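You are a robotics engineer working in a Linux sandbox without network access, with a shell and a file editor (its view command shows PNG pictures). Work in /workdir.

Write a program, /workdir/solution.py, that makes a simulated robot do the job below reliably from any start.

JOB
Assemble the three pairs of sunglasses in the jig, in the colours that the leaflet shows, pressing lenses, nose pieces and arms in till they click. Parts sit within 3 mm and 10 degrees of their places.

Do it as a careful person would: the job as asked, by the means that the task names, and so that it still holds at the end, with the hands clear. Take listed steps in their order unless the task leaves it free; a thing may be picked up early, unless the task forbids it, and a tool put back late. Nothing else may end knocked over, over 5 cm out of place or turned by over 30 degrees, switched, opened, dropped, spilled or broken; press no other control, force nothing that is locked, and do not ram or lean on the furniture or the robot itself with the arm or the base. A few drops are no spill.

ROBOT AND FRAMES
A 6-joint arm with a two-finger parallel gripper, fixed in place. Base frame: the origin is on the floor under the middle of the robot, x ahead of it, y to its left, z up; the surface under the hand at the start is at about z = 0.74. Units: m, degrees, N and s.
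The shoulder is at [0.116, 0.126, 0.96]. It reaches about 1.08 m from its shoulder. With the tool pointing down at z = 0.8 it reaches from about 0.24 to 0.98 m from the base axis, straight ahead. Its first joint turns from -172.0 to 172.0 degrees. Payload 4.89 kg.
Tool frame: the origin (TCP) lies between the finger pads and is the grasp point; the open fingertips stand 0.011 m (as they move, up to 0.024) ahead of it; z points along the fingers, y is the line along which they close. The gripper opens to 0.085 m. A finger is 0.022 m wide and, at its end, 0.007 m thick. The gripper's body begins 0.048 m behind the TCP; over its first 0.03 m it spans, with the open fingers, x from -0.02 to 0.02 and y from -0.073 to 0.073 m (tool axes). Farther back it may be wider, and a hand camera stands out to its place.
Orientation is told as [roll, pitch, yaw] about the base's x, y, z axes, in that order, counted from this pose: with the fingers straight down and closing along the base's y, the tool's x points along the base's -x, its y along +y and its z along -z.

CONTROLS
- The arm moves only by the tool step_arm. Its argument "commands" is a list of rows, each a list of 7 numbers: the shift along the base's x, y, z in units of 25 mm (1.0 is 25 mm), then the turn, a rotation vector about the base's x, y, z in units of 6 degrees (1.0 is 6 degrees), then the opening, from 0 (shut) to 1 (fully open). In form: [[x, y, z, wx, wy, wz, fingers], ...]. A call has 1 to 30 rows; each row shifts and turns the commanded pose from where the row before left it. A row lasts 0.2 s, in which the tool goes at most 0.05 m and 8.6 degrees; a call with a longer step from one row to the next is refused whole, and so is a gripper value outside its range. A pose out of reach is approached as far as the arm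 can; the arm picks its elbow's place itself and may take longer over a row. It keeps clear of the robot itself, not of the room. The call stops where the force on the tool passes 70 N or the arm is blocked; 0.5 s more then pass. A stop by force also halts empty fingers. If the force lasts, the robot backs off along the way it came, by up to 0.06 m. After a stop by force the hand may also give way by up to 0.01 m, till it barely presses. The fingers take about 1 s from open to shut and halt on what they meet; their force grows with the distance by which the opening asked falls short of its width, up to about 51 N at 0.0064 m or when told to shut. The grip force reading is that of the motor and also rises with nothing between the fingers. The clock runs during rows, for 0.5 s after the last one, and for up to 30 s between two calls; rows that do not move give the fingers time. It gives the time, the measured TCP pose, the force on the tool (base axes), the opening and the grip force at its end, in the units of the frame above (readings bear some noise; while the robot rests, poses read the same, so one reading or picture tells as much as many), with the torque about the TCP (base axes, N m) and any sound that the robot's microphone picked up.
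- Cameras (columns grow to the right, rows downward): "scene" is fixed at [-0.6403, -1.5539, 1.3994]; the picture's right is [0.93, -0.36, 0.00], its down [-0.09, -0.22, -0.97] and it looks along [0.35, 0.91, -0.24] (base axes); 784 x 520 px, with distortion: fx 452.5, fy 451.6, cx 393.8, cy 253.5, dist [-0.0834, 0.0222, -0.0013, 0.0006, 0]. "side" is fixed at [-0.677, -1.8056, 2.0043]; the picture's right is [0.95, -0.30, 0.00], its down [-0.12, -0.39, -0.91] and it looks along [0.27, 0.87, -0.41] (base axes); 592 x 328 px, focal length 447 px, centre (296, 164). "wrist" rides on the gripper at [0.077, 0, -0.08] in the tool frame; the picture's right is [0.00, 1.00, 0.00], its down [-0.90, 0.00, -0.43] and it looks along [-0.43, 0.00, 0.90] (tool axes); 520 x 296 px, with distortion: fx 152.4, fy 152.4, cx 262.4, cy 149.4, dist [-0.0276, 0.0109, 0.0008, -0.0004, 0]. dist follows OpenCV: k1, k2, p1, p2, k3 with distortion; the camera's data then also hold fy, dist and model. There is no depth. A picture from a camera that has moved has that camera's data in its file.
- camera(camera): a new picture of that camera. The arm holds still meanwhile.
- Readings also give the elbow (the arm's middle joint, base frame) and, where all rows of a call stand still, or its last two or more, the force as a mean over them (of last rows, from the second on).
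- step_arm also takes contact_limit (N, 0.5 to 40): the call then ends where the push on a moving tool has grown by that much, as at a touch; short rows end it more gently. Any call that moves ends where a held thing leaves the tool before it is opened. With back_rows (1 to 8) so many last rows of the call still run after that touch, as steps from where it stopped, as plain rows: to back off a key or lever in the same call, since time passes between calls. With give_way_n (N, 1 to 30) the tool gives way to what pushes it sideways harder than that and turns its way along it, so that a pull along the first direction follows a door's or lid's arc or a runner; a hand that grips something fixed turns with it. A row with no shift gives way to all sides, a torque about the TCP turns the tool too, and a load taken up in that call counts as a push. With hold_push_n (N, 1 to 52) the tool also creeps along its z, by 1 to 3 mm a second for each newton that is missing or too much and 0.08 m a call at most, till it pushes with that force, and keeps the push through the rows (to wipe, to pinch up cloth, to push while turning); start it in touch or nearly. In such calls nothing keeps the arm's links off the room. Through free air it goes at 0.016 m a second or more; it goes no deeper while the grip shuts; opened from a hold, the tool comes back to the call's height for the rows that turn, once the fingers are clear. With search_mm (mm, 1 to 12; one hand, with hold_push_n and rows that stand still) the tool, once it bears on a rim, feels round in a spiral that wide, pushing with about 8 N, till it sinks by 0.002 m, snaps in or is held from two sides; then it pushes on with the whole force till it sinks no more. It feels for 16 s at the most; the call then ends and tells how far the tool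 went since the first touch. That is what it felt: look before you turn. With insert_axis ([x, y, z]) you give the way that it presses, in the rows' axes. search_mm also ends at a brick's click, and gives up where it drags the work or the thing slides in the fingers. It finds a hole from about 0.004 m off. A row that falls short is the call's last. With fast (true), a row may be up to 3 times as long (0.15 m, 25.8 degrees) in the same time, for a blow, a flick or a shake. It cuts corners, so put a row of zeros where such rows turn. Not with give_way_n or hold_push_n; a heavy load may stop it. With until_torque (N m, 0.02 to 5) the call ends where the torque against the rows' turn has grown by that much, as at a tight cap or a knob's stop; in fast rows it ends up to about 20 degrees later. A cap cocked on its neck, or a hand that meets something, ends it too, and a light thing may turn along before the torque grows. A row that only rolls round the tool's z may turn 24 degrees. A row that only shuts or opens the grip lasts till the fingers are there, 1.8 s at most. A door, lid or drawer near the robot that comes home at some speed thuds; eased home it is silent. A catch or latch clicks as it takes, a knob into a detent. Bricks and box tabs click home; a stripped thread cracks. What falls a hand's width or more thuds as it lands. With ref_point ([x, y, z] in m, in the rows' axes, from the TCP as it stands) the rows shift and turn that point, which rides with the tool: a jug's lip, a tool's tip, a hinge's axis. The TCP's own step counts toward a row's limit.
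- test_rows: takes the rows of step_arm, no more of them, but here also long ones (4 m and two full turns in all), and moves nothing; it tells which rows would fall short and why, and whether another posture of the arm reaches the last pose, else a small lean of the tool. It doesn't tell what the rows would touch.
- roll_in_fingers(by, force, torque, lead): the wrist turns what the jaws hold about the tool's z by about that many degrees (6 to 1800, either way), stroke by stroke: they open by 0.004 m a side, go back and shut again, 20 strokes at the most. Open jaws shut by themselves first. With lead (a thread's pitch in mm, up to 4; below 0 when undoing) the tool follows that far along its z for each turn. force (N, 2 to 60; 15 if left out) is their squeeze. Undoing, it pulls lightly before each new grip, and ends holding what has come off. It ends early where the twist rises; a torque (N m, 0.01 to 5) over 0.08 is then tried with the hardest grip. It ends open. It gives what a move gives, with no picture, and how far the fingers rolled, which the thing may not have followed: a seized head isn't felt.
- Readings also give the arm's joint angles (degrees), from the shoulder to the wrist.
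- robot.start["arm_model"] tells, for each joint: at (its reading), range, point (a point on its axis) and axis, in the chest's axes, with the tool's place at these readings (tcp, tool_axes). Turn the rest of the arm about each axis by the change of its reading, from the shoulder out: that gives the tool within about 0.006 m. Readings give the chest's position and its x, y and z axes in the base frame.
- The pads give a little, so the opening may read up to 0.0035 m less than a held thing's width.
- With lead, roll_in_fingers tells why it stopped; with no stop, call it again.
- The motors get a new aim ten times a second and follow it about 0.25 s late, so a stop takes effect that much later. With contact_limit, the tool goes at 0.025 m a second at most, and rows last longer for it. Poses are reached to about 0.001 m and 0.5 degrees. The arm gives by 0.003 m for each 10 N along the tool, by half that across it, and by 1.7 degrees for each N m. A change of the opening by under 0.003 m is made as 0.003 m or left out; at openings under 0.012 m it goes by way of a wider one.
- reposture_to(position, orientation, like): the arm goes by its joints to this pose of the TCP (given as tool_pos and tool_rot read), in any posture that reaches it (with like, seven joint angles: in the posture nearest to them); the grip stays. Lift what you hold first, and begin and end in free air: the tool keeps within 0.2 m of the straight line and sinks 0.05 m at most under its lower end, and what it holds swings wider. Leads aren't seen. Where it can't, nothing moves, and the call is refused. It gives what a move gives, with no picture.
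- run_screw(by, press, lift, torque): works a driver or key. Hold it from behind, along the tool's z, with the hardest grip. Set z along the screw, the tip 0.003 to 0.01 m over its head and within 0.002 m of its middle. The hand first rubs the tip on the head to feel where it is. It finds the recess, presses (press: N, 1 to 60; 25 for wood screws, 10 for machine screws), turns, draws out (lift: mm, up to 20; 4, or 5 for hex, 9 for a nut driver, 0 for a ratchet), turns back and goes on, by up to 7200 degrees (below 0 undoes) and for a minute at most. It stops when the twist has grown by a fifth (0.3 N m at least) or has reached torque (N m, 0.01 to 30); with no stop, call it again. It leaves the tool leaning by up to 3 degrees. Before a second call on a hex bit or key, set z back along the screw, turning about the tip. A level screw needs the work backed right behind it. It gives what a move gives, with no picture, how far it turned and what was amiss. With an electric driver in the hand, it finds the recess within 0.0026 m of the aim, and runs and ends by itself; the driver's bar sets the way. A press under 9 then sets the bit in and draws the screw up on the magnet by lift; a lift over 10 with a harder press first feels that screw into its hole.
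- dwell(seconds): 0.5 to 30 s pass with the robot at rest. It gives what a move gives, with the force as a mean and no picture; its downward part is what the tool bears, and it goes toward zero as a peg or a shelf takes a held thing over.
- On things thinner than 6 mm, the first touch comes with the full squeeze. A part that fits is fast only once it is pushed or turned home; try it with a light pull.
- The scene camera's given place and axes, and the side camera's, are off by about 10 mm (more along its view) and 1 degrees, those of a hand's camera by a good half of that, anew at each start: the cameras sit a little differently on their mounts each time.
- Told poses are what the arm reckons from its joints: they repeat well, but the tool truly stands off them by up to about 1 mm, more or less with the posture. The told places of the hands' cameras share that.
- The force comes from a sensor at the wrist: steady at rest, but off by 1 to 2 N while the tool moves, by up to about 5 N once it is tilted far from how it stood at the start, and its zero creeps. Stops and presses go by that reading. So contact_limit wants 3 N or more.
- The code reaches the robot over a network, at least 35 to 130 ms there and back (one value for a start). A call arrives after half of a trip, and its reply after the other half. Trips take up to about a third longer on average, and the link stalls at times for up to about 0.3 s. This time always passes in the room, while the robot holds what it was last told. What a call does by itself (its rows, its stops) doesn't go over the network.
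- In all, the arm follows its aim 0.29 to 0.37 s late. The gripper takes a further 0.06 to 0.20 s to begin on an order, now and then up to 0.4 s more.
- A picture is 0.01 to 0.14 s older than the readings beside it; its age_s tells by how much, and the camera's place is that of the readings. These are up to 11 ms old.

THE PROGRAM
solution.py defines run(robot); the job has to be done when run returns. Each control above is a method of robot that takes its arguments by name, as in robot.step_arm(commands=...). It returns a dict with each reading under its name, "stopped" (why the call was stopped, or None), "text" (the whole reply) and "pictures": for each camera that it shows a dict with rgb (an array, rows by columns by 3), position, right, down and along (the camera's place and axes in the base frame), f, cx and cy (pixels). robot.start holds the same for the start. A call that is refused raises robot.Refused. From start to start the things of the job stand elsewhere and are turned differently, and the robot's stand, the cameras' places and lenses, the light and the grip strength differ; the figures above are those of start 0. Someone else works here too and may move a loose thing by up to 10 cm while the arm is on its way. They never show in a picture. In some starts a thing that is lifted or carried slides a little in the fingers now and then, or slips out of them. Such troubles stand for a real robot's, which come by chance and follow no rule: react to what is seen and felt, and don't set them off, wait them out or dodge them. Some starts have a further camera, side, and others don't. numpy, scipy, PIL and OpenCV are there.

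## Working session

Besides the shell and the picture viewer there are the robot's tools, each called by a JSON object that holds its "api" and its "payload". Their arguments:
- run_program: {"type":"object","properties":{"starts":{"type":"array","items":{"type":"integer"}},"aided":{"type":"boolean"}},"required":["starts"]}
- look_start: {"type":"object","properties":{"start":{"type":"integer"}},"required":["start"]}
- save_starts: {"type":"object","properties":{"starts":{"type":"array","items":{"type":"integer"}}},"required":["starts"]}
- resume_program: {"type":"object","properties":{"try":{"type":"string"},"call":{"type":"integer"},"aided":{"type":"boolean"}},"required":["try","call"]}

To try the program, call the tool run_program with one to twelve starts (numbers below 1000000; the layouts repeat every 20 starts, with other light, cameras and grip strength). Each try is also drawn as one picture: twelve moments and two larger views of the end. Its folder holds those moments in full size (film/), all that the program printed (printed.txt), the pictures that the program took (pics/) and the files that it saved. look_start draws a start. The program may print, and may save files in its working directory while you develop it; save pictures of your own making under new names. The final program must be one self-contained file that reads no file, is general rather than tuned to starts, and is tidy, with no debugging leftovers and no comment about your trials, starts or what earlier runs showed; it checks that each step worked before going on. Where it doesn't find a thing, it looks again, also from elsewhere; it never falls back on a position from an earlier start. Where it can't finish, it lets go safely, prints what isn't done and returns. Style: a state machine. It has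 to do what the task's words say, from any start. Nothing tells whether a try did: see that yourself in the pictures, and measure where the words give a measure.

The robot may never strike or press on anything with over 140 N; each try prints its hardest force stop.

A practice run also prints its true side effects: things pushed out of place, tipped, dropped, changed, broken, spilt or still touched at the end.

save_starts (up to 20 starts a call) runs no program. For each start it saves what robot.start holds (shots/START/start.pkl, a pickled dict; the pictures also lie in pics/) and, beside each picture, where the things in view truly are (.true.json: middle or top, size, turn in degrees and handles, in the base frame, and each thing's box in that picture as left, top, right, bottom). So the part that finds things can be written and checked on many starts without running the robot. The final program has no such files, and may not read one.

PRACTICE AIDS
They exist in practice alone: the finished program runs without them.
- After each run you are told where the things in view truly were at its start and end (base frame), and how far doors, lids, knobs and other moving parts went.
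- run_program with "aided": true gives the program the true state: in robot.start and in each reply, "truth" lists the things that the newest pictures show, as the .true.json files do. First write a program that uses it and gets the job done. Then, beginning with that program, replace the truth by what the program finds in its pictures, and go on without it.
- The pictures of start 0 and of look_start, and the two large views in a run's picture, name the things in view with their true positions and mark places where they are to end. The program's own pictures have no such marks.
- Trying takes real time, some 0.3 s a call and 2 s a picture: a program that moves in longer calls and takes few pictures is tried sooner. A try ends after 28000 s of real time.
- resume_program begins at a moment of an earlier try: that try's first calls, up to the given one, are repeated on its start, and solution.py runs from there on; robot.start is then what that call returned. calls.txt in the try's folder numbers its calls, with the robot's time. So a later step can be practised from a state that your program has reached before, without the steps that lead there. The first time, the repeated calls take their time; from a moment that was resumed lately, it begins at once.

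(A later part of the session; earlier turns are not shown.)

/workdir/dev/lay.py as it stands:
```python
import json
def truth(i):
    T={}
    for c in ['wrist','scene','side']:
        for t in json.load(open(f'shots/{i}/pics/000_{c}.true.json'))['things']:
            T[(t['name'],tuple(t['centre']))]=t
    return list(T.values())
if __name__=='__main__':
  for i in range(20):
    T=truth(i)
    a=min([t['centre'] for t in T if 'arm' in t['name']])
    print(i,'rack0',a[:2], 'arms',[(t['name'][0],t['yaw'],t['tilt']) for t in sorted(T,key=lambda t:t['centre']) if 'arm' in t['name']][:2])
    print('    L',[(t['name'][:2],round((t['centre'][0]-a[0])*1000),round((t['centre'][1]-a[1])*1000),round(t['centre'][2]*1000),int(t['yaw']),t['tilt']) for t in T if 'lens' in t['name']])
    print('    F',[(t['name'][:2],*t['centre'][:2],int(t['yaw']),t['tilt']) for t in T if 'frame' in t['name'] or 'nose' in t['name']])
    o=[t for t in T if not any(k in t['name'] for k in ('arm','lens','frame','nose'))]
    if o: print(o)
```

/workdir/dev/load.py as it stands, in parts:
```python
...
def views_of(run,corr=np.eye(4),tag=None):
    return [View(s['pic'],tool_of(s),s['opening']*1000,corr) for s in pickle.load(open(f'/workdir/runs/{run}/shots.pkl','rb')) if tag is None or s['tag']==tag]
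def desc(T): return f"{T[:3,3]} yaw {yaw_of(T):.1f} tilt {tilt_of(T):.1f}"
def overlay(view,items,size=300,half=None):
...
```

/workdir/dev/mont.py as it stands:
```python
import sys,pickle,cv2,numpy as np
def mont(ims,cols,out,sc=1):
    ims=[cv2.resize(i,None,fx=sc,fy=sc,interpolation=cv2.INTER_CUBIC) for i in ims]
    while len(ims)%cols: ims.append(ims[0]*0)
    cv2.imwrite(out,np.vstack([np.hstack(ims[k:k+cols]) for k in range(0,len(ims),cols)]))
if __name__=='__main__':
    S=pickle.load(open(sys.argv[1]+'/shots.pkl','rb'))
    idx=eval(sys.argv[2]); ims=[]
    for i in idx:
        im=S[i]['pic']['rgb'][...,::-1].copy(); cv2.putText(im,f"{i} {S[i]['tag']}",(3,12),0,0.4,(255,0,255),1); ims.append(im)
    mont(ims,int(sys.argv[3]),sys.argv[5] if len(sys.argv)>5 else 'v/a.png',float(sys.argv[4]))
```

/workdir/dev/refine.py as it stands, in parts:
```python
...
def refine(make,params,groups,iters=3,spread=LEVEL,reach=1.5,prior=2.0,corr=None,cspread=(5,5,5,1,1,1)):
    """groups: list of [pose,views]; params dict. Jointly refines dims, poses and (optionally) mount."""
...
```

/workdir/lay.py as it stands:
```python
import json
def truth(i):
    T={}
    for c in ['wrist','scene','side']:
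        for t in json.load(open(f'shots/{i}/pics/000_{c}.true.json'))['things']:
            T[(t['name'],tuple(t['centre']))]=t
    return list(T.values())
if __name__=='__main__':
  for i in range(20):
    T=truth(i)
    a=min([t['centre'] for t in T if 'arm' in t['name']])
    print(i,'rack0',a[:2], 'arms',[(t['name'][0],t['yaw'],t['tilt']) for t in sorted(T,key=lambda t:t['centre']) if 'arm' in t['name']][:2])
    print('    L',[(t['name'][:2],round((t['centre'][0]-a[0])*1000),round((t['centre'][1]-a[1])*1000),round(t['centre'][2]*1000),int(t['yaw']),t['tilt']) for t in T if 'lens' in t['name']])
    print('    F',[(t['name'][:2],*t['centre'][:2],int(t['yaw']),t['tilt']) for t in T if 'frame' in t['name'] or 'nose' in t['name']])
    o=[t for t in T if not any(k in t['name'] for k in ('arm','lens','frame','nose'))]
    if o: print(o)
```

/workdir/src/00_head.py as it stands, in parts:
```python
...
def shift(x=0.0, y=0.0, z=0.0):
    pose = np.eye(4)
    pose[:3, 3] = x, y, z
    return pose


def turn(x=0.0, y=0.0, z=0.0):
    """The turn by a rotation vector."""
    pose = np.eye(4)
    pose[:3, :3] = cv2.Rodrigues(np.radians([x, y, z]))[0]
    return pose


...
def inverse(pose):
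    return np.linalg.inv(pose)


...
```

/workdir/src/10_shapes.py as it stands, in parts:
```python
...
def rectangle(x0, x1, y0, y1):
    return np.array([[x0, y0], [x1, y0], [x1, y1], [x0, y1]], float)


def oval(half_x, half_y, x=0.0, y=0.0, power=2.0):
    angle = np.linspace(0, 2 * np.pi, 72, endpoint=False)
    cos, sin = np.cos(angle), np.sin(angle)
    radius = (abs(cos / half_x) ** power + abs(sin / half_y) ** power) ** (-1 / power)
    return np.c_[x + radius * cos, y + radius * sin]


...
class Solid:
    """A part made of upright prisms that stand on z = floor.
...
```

View /workdir/v/a.png

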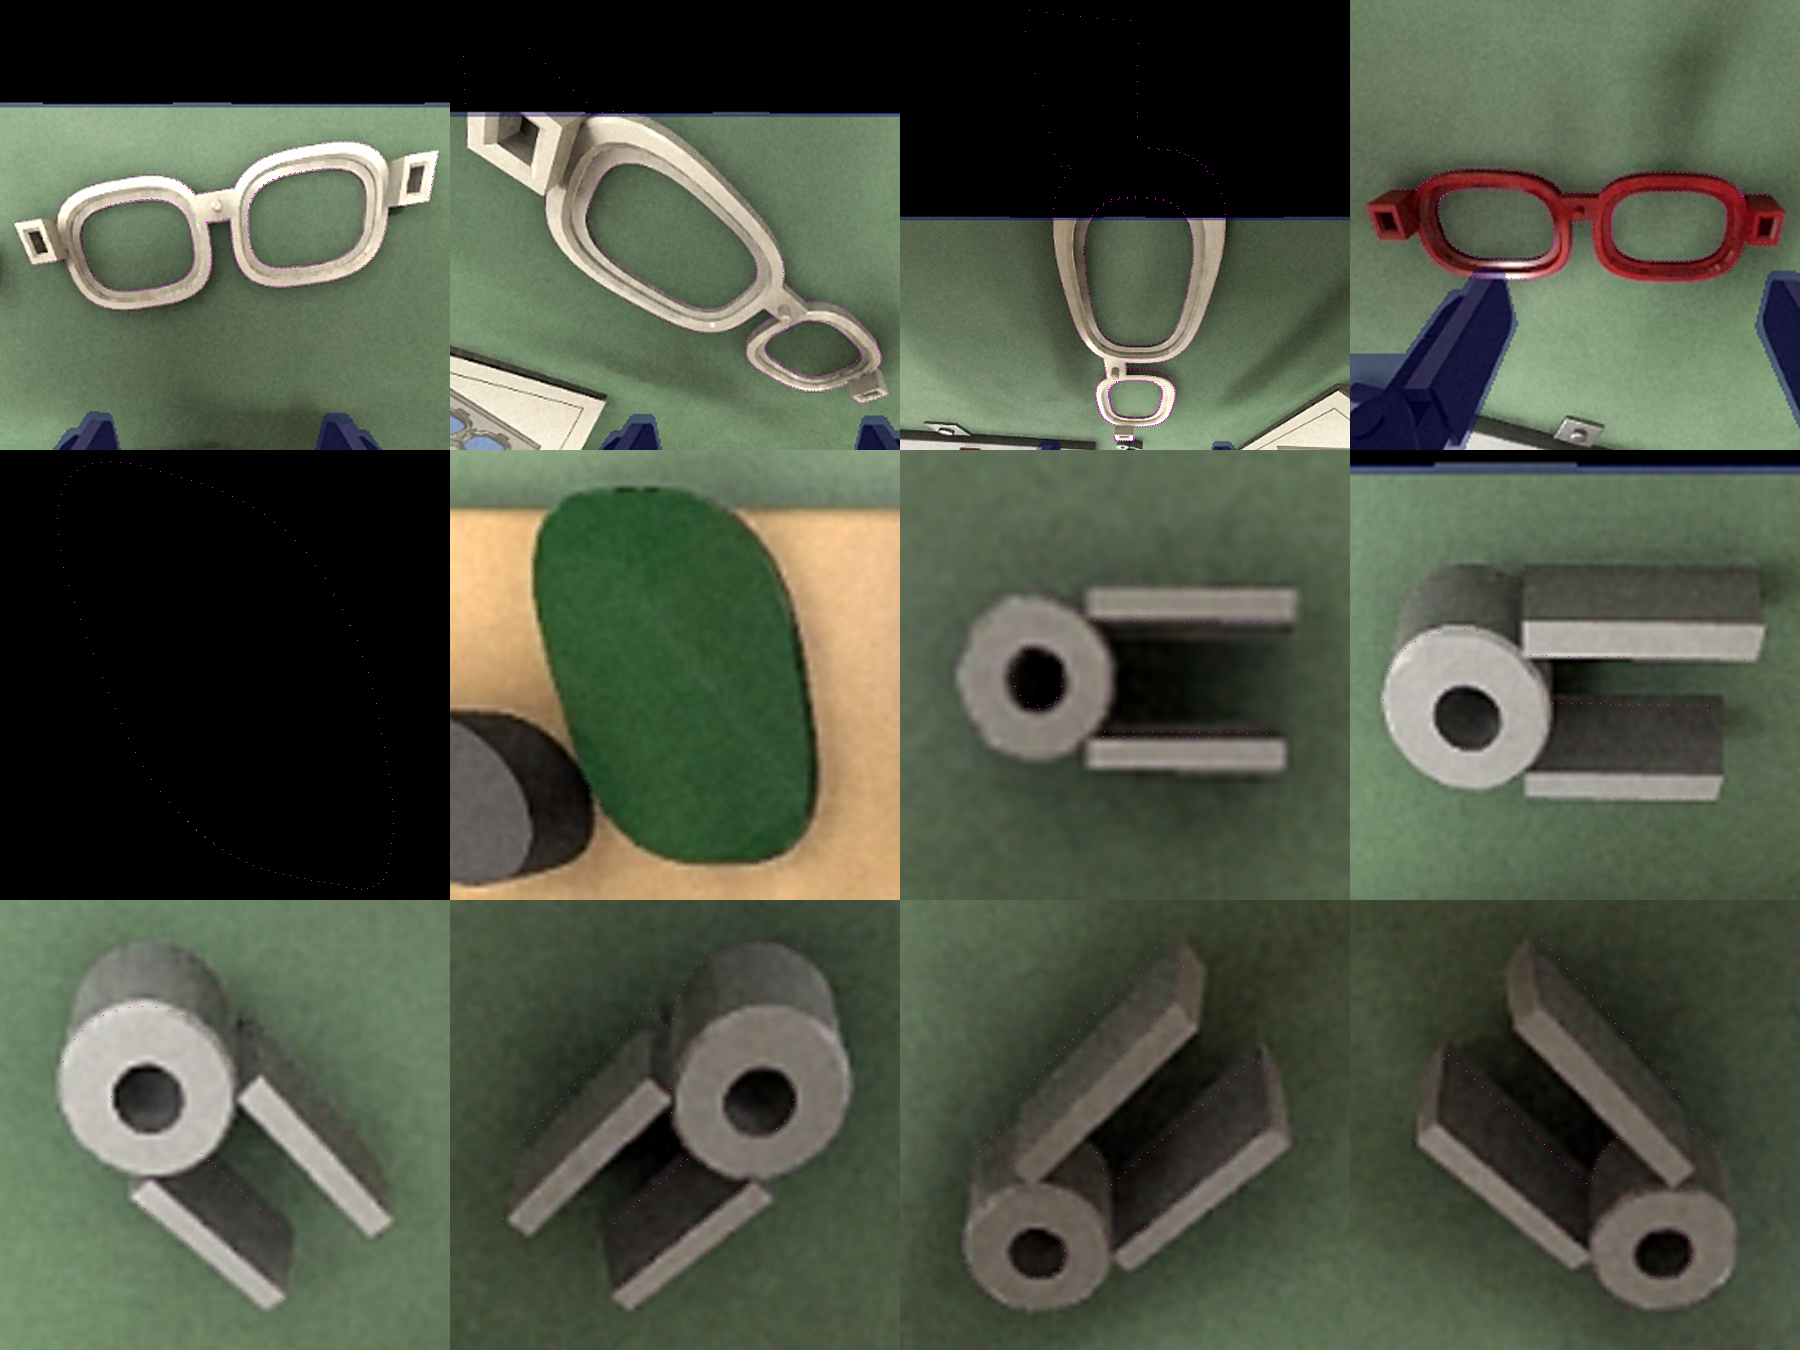

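```bash
cd /workdir && python - <<'E'
import pickle
for r in ('005','006'):
    S=pickle.load(open(f'runs/{r}_start0/shots.pkl','rb'))
    print(r,[(i,s['tag'],(s['p']*1000).round().astype(int).tolist()) for i,s in enumerate(S) if 'arm' in s['tag'] or r=='006'])
import sys; sys.path.insert(0,'dev')
from lay import truth
print([t for t in truth(0) if 'arm' in t['name']][0]); print([t for t in truth(0) if 'lens' in t['name']][0])
E
python dev/mont.py runs/005_start0 "range(12)" 3 1.1
```

```text
005 [(0, 'arm', [599, -450, 910]), (1, 'arm', [659, -560, 910]), (2, 'arm', [680, -509, 910]), (3, 'arm', [780, -509, 910]), (4, 'arm', [780, -509, 910]), (5, 'arm', [600, -510, 910]), (6, 'arm', [680, -509, 910]), (7, 'arm', [570, -510, 840]), (8, 'arm', [590, -510, 850]), (9, 'arm', [600, -510, 865]), (10, 'arm', [600, -510, 865]), (11, 'arm', [680, -460, 850])]
006 [(0, 'fr held', [517, 98, 805]), (1, 'fr above', [790, -120, 804]), (2, 'fr above', [790, -120, 784]), (3, 'fr down', [790, -120, 779]), (4, 'fr placed', [790, -120, 798]), (5, 'fr placed', [860, -119, 790]), (6, 'le held', [701, -392, 815]), (7, 'le above', [790, -154, 783]), (8, 'le down', [790, -154, 778]), (9, 'le placed', [789, -154, 794]), (10, 'le pressed', [790, -154, 800]), (11, 'no held', [628, 313, 807]), (12, 'no above', [796, -120, 791]), (13, 'no down', [796, -120, 786]), (14, 'no pressed', [797, -120, 779]), (15, 'no placed', [796, -120, 804]), (16, 'arm', [641, -503, 851]), (17, 'arm', [640, -503, 848]), (18, 'arm held', [640, -503, 891]), (19, 'arm held', [760, -160, 865]), (20, 'arm above', [798, -187, 864]), (21, 'arm down', [798, -187, 858]), (22, 'arm pressed', [802, -188, 853]), (23, 'arm placed', [798, -187, 943]), (24, 'arm held', [760, -503, 892])]
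{'name': 'black arm', 'centre': [0.76, -0.511, 0.814], 'size': [0.005, 0.028, 0.136], 'yaw': 0.0, 'tilt': 2, 'foot_top_z': [0.745, 0.882], 'box': [510, 245, 521, 262]}
{'name': 'green lens', 'centre': [0.647, -0.308, 0.749], 'size': [0.05, 0.038, 0.003], 'yaw': -90.0, 'tilt': 0, 'foot_top_z': [0.748, 0.751], 'box': [458, 244, 468, 250]}
```

View /workdir/v/a.png

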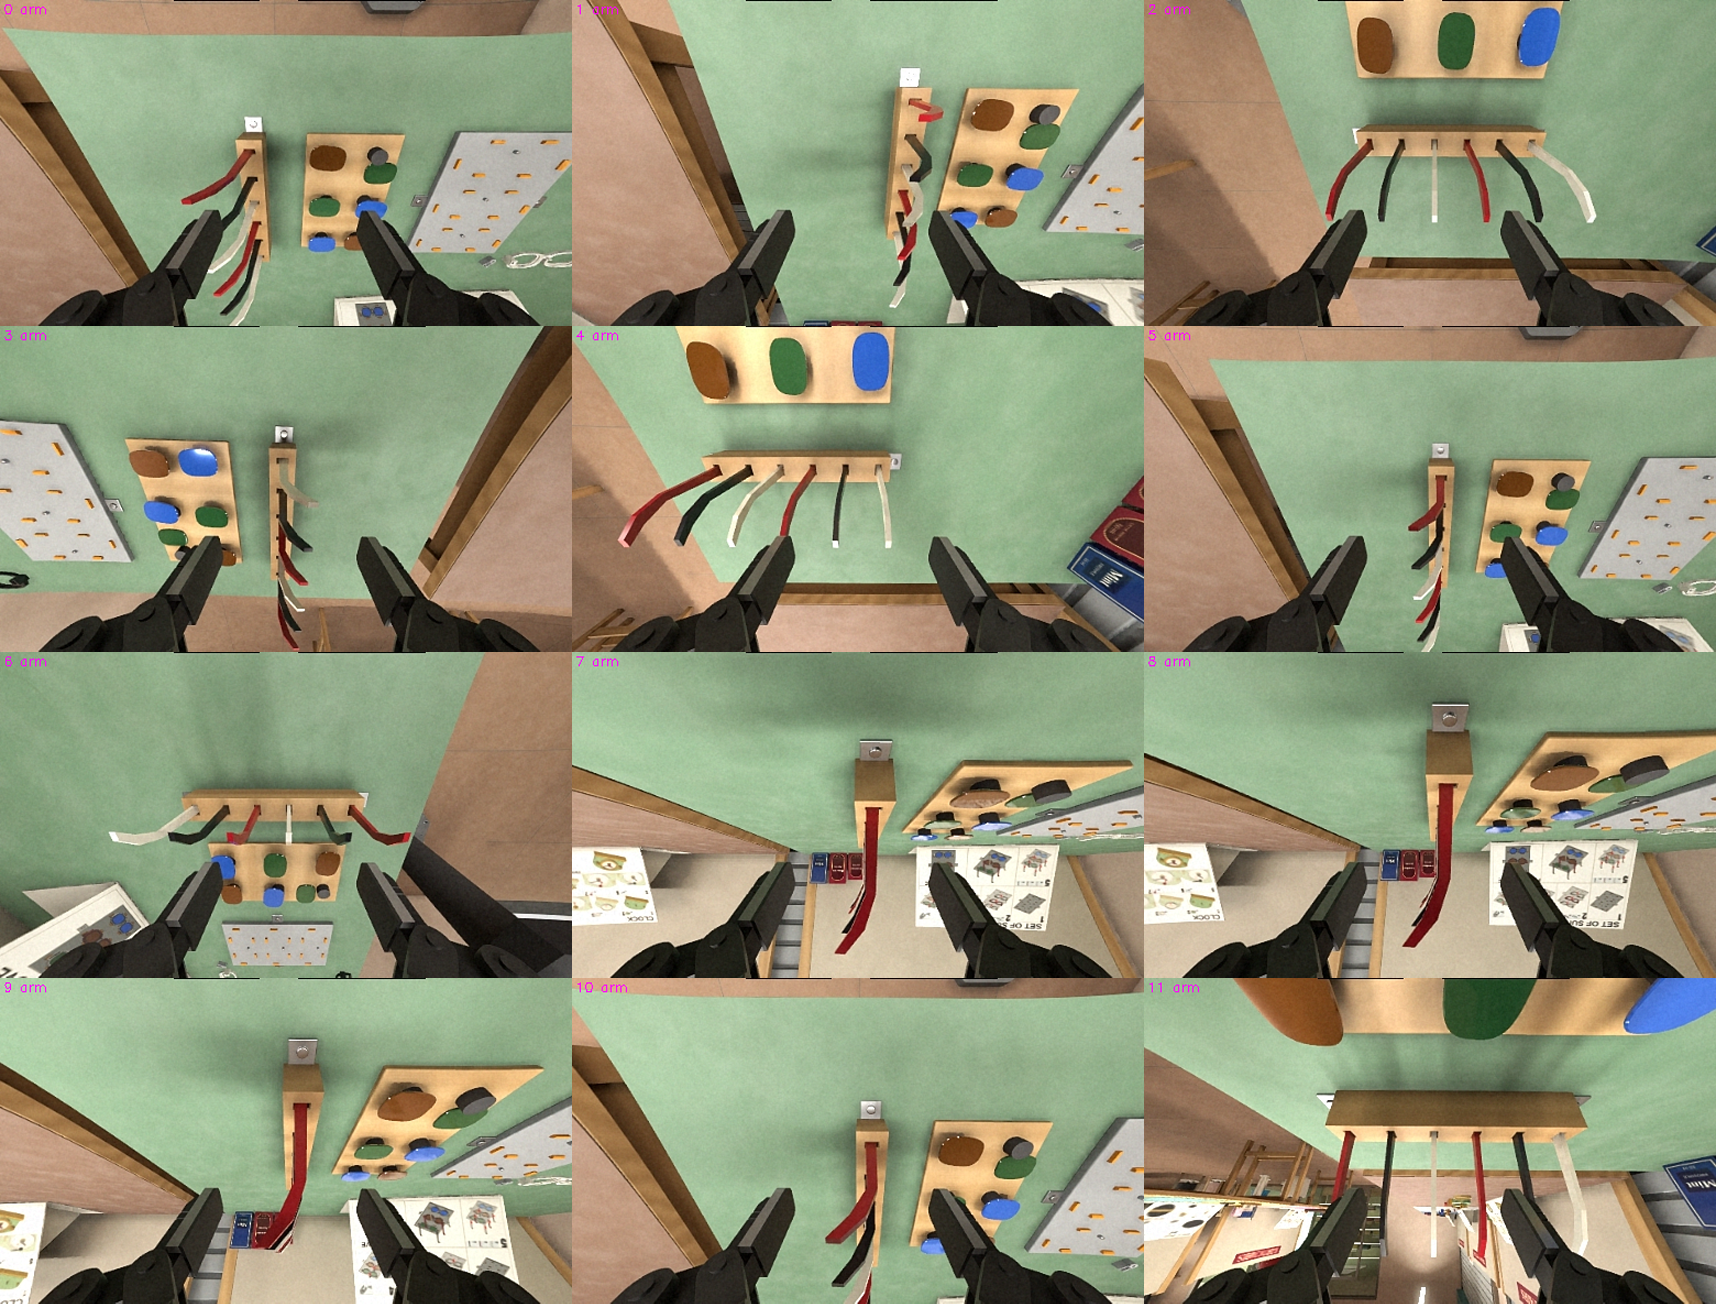

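```bash
cd /workdir && cat > dev/t.py <<'E'
from refine import *
corr=pickle.load(open('dev/corr.pkl','rb'))[0]
UP=np.eye(4); UP[:3,:3]=np.array([[0,-1,0],[0,0,1],[-1,0,0]]).T
def arm(w0=5.5,w1=3.75,y1=102,y2=124,x2=9,w2=3.5,x3=19,w3=3.2,y3=136.5,t=4.5,fine=False):
    o=np.array([[w0,0],[w1,y1],[x2+w2,y2],[x3+w3,y3],[x3-w3,y3],[x2-w2,y2],[-w1,y1],[-w0,0]])
    return Solid([(o,t)],0.2 if fine else 2,floor=-t/2)
V=views_of('005_start0',corr); W=views_of('003_start0',corr);H=views_of('006_start0',corr)
G=[[shift(600+40*k,-500,745)@turn(x=2)@UP,[V[i] for i in ([0,2,4,6,11]+([7,8,9,10] if k==0 else []))]] for k in (0,1,3,5)]
for g in G:
    s=fit(arm(),g[0],g[1],(5,0,5,2,2,2)); print(desc(s.pose@inverse(UP)),s.quality); g[0]=s.pose
p,_=refine(arm,dict(w0=5.5,w1=3.75,y1=102,y2=124,x2=9,w2=3.5,x3=19,w3=3.2,y3=136.5,t=4.5),G,spread=(5,0,5,2,2,2),iters=5,reach=2)
print([desc(g[0]@inverse(UP)) for g in G])
A=arm(**p)
ims=[overlay(V[i],[(A,g[0]) for g in G],500) for i in (2,8)]
def board(a=113,b=55,h=8,fine=False): return Solid([(rectangle(-a,a,-b,b),h)],0.2 if fine else 3)
for c,p in (((700,-355.5),dict(a=113,b=55,h=8)),((700,-500),dict(a=118,b=14,h=40))):
    vs=[V[i] for i in (0,1,2,3,4,5,6,10)]
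    G=[[shift(*c,740),vs]]
    p,_=refine(board,p,G,reach=6,prior=10);p,_=refine(board,p,G)
    ims+=[overlay(V[5],[(board(**p),G[0][0])],500)]
G=[[shift(705,-120,740),views_of('004_start0',corr,'jig')]]
p,_=refine(board,dict(a=124,b=89,h=10),G,reach=3)
for i in (18,19,20,21,24):
    ims.append(cv2.resize(H[i].rgb[100:225,200:325,::-1].astype(np.uint8),(500,500),interpolation=cv2.INTER_CUBIC))
mont(ims,3,'v/a.png')
E
time python dev/t.py
```

```text
[ 599.4  -499.94  745.  ] yaw -0.6 tilt 2.3 0.60978976932502
[ 640.07 -498.95  745.04] yaw -0.3 tilt 2.6 0.716284581913677
[ 719.85 -500.42  744.99] yaw 0.1 tilt 2.0 0.7089266547003169
[ 800.15 -499.71  745.01] yaw 1.1 tilt 2.4 0.7290418343336149
{'w0': 6.59, 'w1': 3.51, 'y1': 100.61, 'y2': 122.78, 'x2': 8.12, 'w2': 4.58, 'x3': 19.12, 'w3': 3.5, 'y3': 136.56, 't': 4.01} med 0.268 ['[ 600.2  -499.84  745.  ] yaw 175.4 tilt 89.8', '[ 640.13 -499.11  745.03] yaw 177.8 tilt 89.9', '[ 719.71 -500.28  744.99] yaw -177.2 tilt 89.9', '[ 800.02 -500.22  744.99] yaw 176.7 tilt 89.9']
['[ 600.2  -499.84  745.  ] yaw 1.3 tilt 2.2', '[ 640.13 -499.11  745.03] yaw 0.3 tilt 2.5', '[ 719.71 -500.28  744.99] yaw -0.2 tilt 2.0', '[ 800.02 -500.22  744.99] yaw 0.5 tilt 2.0']
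{'a': 112.74, 'b': 53.33, 'h': 11.04} med 1.869 ['[ 700.58 -357.07  740.  ] yaw -0.1 tilt 0.0']
{'a': 112.75, 'b': 53.78, 'h': 10.42} med 0.487 ['[ 700.58 -356.65  740.  ] yaw -0.2 tilt 0.0']
{'a': 115.27, 'b': 16.1, 'h': 39.44} med 0.399 ['[ 700.35 -499.79  740.  ] yaw 0.0 tilt 0.0']
{'a': 115.34, 'b': 16.2, 'h': 39.17} med 0.295 ['[ 700.44 -499.77  740.  ] yaw -0.0 tilt 0.0']
{'a': 123.78, 'b': 88.93, 'h': 9.33} med 0.182 ['[ 705.21 -119.67  740.  ] yaw -0.1 tilt 0.0']
real	0m5.051s
user	0m5.276s
sys	0m0.357s
```

View /workdir/v/a.png

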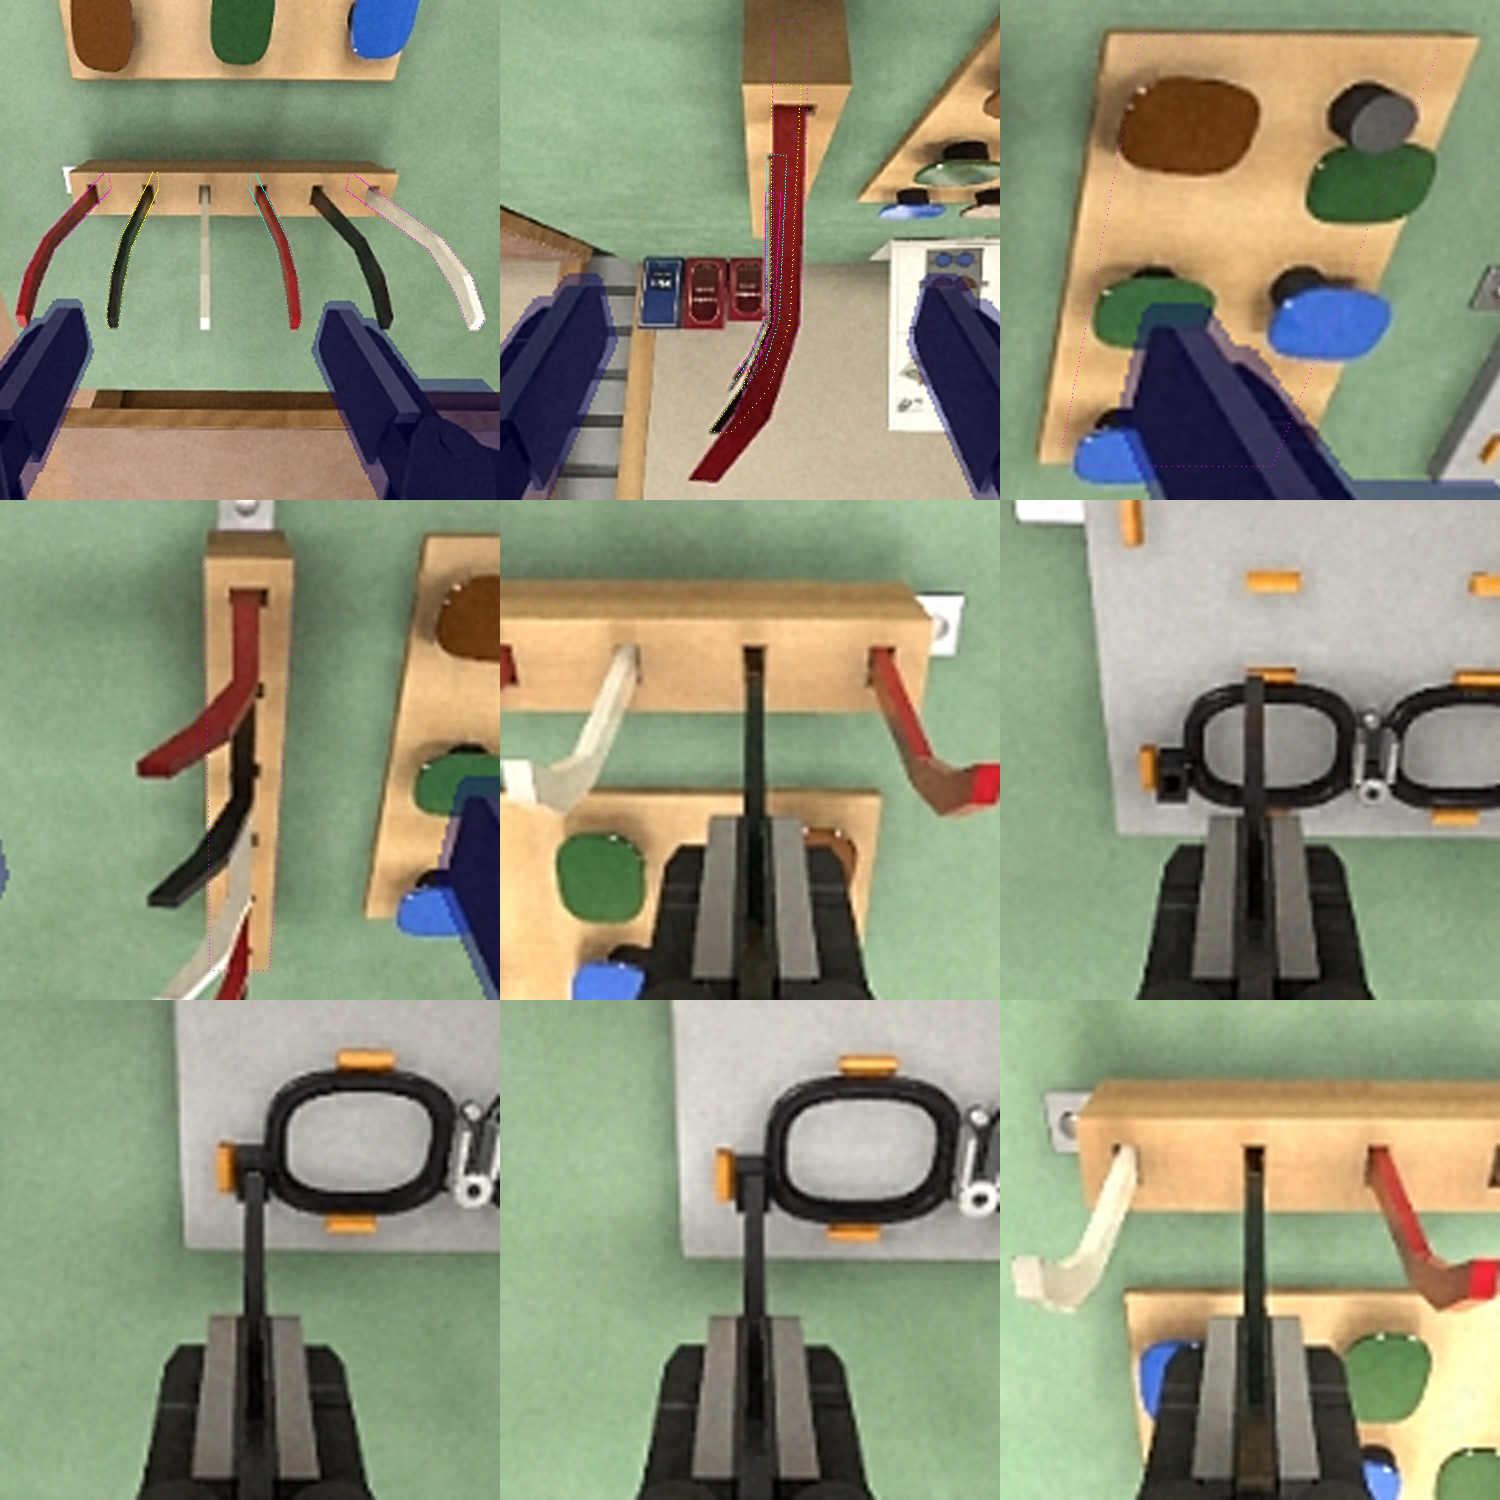

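```bash
cd /workdir && cat > dev/t.py <<'E'
from refine import *
corr=pickle.load(open('dev/corr.pkl','rb'))[0]
V=views_of('005_start0',corr)
def board(a=113,b=55,h=8,fine=False): return Solid([(rectangle(-a,a,-b,b),h)],0.2 if fine else 3)
vs=[V[i] for i in (0,1,2,3,4,5,6,10)]
G=[[shift(700,-355.5,740),vs]]
p,_=refine(board,dict(a=115,b=69),G,reach=4,prior=10);p,_=refine(board,dict(p,h=8),G)
def post(r=12,h=14,fine=False): return Solid([(oval(r,r),h)],0.2 if fine else 1)
G=[[shift(615,-323,748),[V[i] for i in (0,1,5,10,13,14)]]]
p,_=refine(post,dict(r=12,h=14),G,reach=2)
E
python dev/t.py; cat runs/007_start0/log.txt | cut -c1-200 | head -70
```

```text
{'a': 113.49, 'b': 69.01} med 0.657 ['[ 700.11 -355.08  740.  ] yaw -0.0 tilt 0.0']
{'a': 113.8, 'b': 69.47, 'h': 7.4} med 0.234 ['[ 699.88 -354.9   740.  ] yaw 0.0 tilt 0.0']
{'r': 11.93, 'h': 13.68} med 0.089 ['[ 615.51 -322.39  748.  ] yaw 1.9 tilt 0.0']
scan 4.2 [0.6404, -0.0555, 0.7746] [-0.1, 0.0, 0.0] F [0.3, 0.4, 1.2] M [-0.08, -0.02, 0.01] o 0.0505 0.4 ["stopped in row 3: the force on the tool changed by as much as was asked; the commanded pose 
scan 6.3 [0.6406, -0.0552, 0.7747] [-0.1, 0.0, 0.0] F [0.0, 0.7, 1.3] M [-0.09, -0.06, 0.01] o 0.0505 0.1 ["stopped in row 3: the force on the tool changed by as much as was asked; the commanded pose 
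scan 8.3 [0.6419, -0.0549, 0.7747] [-0.1, 0.0, 0.0] F [-0.3, 0.8, 1.3] M [-0.07, -0.04, -0.02] o 0.0505 0.1 ["stopped in row 3: the force on the tool changed by as much as was asked; the commanded pos
scan 10.6 [0.6434, -0.0543, 0.7745] [-0.4, 0.0, -0.1] F [-0.2, -0.3, 0.9] M [0.01, -0.07, -0.01] o 0.0505 0.4 ["stopped in row 4: the force on the tool changed by as much as was asked; the commanded p
scan 12.6 [0.6452, -0.0535, 0.7745] [-0.4, 0.0, -0.1] F [0.3, 0.1, 0.8] M [-0.04, -0.04, 0.01] o 0.0505 0.1 ["stopped in row 3: the force on the tool changed by as much as was asked; the commanded pos
scan 14.9 [0.6459, -0.0531, 0.7745] [-0.6, 0.0, -0.2] F [0.0, 0.1, 0.6] M [0.03, -0.01, 0.0] o 0.0505 0.0 ["stopped in row 4: the force on the tool changed by as much as was asked; the commanded pose 
scan 17.1 [0.6478, -0.0527, 0.7745] [-0.4, -0.2, -0.3] F [0.1, 0.0, 0.8] M [0.0, 0.02, -0.01] o 0.0505 0.0 ["stopped in row 4: the force on the tool changed by as much as was asked; the commanded pose
scan 19.4 [0.649, -0.0525, 0.7748] [-0.2, 0.1, 0.0] F [-0.1, -0.1, 0.7] M [-0.05, -0.03, -0.01] o 0.0505 0.2 ["stopped in row 4: the force on the tool changed by as much as was asked; the commanded po
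scan 21.6 [0.6498, -0.0517, 0.7746] [-0.5, 0.1, -0.2] F [-0.2, -0.1, 0.8] M [-0.03, -0.06, -0.01] o 0.0505 0.3 ["stopped in row 4: the force on the tool changed by as much as was asked; the commanded 
scan 23.8 [0.6509, -0.0516, 0.7747] [-0.2, 0.0, -0.3] F [0.3, 0.7, 1.2] M [-0.07, 0.02, -0.01] o 0.0505 0.1 ["stopped in row 4: the force on the tool changed by as much as was asked; the commanded pos
scan 25.9 [0.6526, -0.0506, 0.7746] [-0.2, 0.0, 0.0] F [0.3, -0.2, 1.1] M [0.01, 0.01, 0.01] o 0.0505 0.1 ["stopped in row 4: the force on the tool changed by as much as was asked; the commanded pose 
scan 28.0 [0.6537, -0.0503, 0.7748] [-0.2, 0.0, 0.0] F [0.0, 0.4, 1.3] M [-0.05, -0.02, 0.01] o 0.0505 0.3 ["stopped in row 3: the force on the tool changed by as much as was asked; the commanded pose
scan 30.2 [0.6554, -0.0496, 0.7746] [-0.4, 0.0, -0.1] F [-0.3, 0.2, 0.6] M [-0.01, -0.07, 0.02] o 0.0505 0.8 ["stopped in row 4: the force on the tool changed by as much as was asked; the commanded po
scan 32.4 [0.6563, -0.0492, 0.7747] [0.0, -0.1, -0.1] F [-0.1, 1.0, 1.2] M [-0.09, -0.04, 0.01] o 0.0505 0.0 ["stopped in row 4: the force on the tool changed by as much as was asked; the commanded po
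scan 34.6 [0.6583, -0.0489, 0.7746] [-0.2, -0.1, -0.2] F [-0.3, 0.1, 0.8] M [0.0, -0.06, 0.02] o 0.0505 0.0 ["stopped in row 4: the force on the tool changed by as much as was asked; the commanded pos
scan 36.9 [0.6593, -0.0484, 0.7747] [-0.2, -0.1, -0.2] F [-0.3, 0.6, 1.1] M [-0.09, -0.07, 0.01] o 0.0505 0.3 ["stopped in row 4: the force on the tool changed by as much as was asked; the commanded p
scan 39.1 [0.6604, -0.0481, 0.7747] [-0.4, 0.0, -0.2] F [-0.5, 0.4, 0.4] M [-0.03, -0.09, 0.01] o 0.0505 0.0 ["stopped in row 4: the force on the tool changed by as much as was asked; the commanded po
scan 41.7 [0.6619, -0.0469, 0.7707] [-0.4, -0.1, -0.2] F [-0.2, 0.3, 0.6] M [-0.03, -0.03, 0.0] o 0.0505 0.0 ["stopped in row 6: the force on the tool changed by as much as was asked; the commanded po
scan 44.3 [0.6631, -0.0463, 0.7706] [-0.4, 0.0, -0.2] F [0.3, 0.2, 0.8] M [-0.03, 0.02, 0.0] o 0.0505 0.3 ["stopped in row 6: the force on the tool changed by as much as was asked; the commanded pose 
scan 47.1 [0.6642, -0.0457, 0.7706] [-0.4, 0.0, -0.2] F [0.6, -0.2, 0.2] M [0.01, 0.04, 0.02] o 0.0505 0.1 ["stopped in row 7: the force on the tool changed by as much as was asked; the commanded pose
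scan 49.9 [0.6656, -0.0452, 0.7706] [-0.4, -0.1, -0.2] F [-0.2, 0.4, 0.4] M [-0.06, -0.05, 0.0] o 0.0505 0.1 ["stopped in row 6: the force on the tool changed by as much as was asked; the commanded po
scan 52.7 [0.667, -0.0448, 0.7707] [-0.4, -0.1, -0.2] F [0.3, 0.0, 0.9] M [0.01, 0.03, 0.0] o 0.0505 0.1 ["stopped in row 7: the force on the tool changed by as much as was asked; the commanded pose n
lens grip 785 60.3 [0.7847, -0.3217, 0.7845] [0.0, 0.3, -90.1] F [0.7, 0.2, 0.5] M [0.01, -0.02, 0.0] o 0.0304 0.3 ['stopped in row 1: the held thing left the tool; the commanded pose is now the measu
lifted 61.2 [0.7847, -0.3216, 0.7902] [0.0, 0.2, -90.1] F [0.0, 0.4, -0.4] M [-0.03, -0.02, 0.0] o 0.0304 0.1 []
[[0.616, -0.396, 0.763], [0.812, -0.323, 0.752]]
lens grip 784 68.7 [0.7857, -0.3233, 0.7847] [-0.1, -0.2, -90.1] F [0.6, 0.2, 2.3] M [-0.01, -0.14, -0.01] o 0.0304 0.6 []
lifted 69.6 [0.7855, -0.3233, 0.7898] [-0.2, -0.2, -90.1] F [-0.2, 0.1, -0.2] M [0.0, -0.05, 0.0] o 0.0304 0.1 []
[[0.616, -0.396, 0.763], [0.812, -0.323, 0.752]]
lens grip 783 76.8 [0.7858, -0.3227, 0.7843] [0.0, -0.2, -90.1] F [1.6, 0.1, 2.3] M [0.0, -0.11, 0.02] o 0.0304 1.2 []
lifted 77.7 [0.7849, -0.323, 0.7888] [-0.2, -0.2, -90.1] F [-0.4, 0.1, 0.0] M [-0.01, -0.07, 0.0] o 0.0304 0.1 []
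[[0.616, -0.396, 0.763], [0.812, -0.323, 0.752]]
lens grip 782 85.5 [0.7864, -0.3228, 0.7835] [0.3, -0.3, -90.1] F [2.7, 0.3, 2.5] M [-0.03, -0.16, -0.02] o 0.0307 2.1 []
lifted 86.4 [0.7852, -0.3236, 0.7876] [-0.1, -0.2, -90.1] F [-0.2, -0.2, -0.2] M [0.02, -0.05, -0.01] o 0.0304 0.1 []
[[0.616, -0.396, 0.763], [0.812, -0.323, 0.752]]
board 96.0 [0.6475, -0.3074, 0.7667] [-0.1, -0.1, 0.1] F [-0.1, 0.4, 0.9] M [-0.02, -0.01, 0.02] o 0.0604 0.0 ["stopped in row 9: the force on the tool changed by as much as was asked; the commanded p
54 98.0 [0.6476, -0.3074, 0.7679] [-0.1, -0.1, 0.1] F [-0.2, 0.0, 0.0] M [-0.02, -0.04, 0.01] o 0.0545 0.4 []
flat grip 100.0 [0.6475, -0.3073, 0.769] [-0.1, 0.0, 0.1] F [-0.1, 0.4, 2.3] M [-0.08, 0.02, 0.02] o 0.0502 47.9 []
lifted 100.9 [0.6471, -0.3071, 0.7875] [-0.2, 0.0, 0.1] F [-0.3, 0.3, -0.6] M [-0.04, -0.06, 0.0] o 0.0502 47.6 []
post 104.9 [0.6152, -0.3223, 0.7833] [-0.2, 0.0, 0.1] F [-0.4, 0.1, 0.0] M [-0.02, -0.09, 0.01] o 0.0502 47.9 ["stopped in row 13: the force on the tool changed by as much as was asked; the commanded 
```

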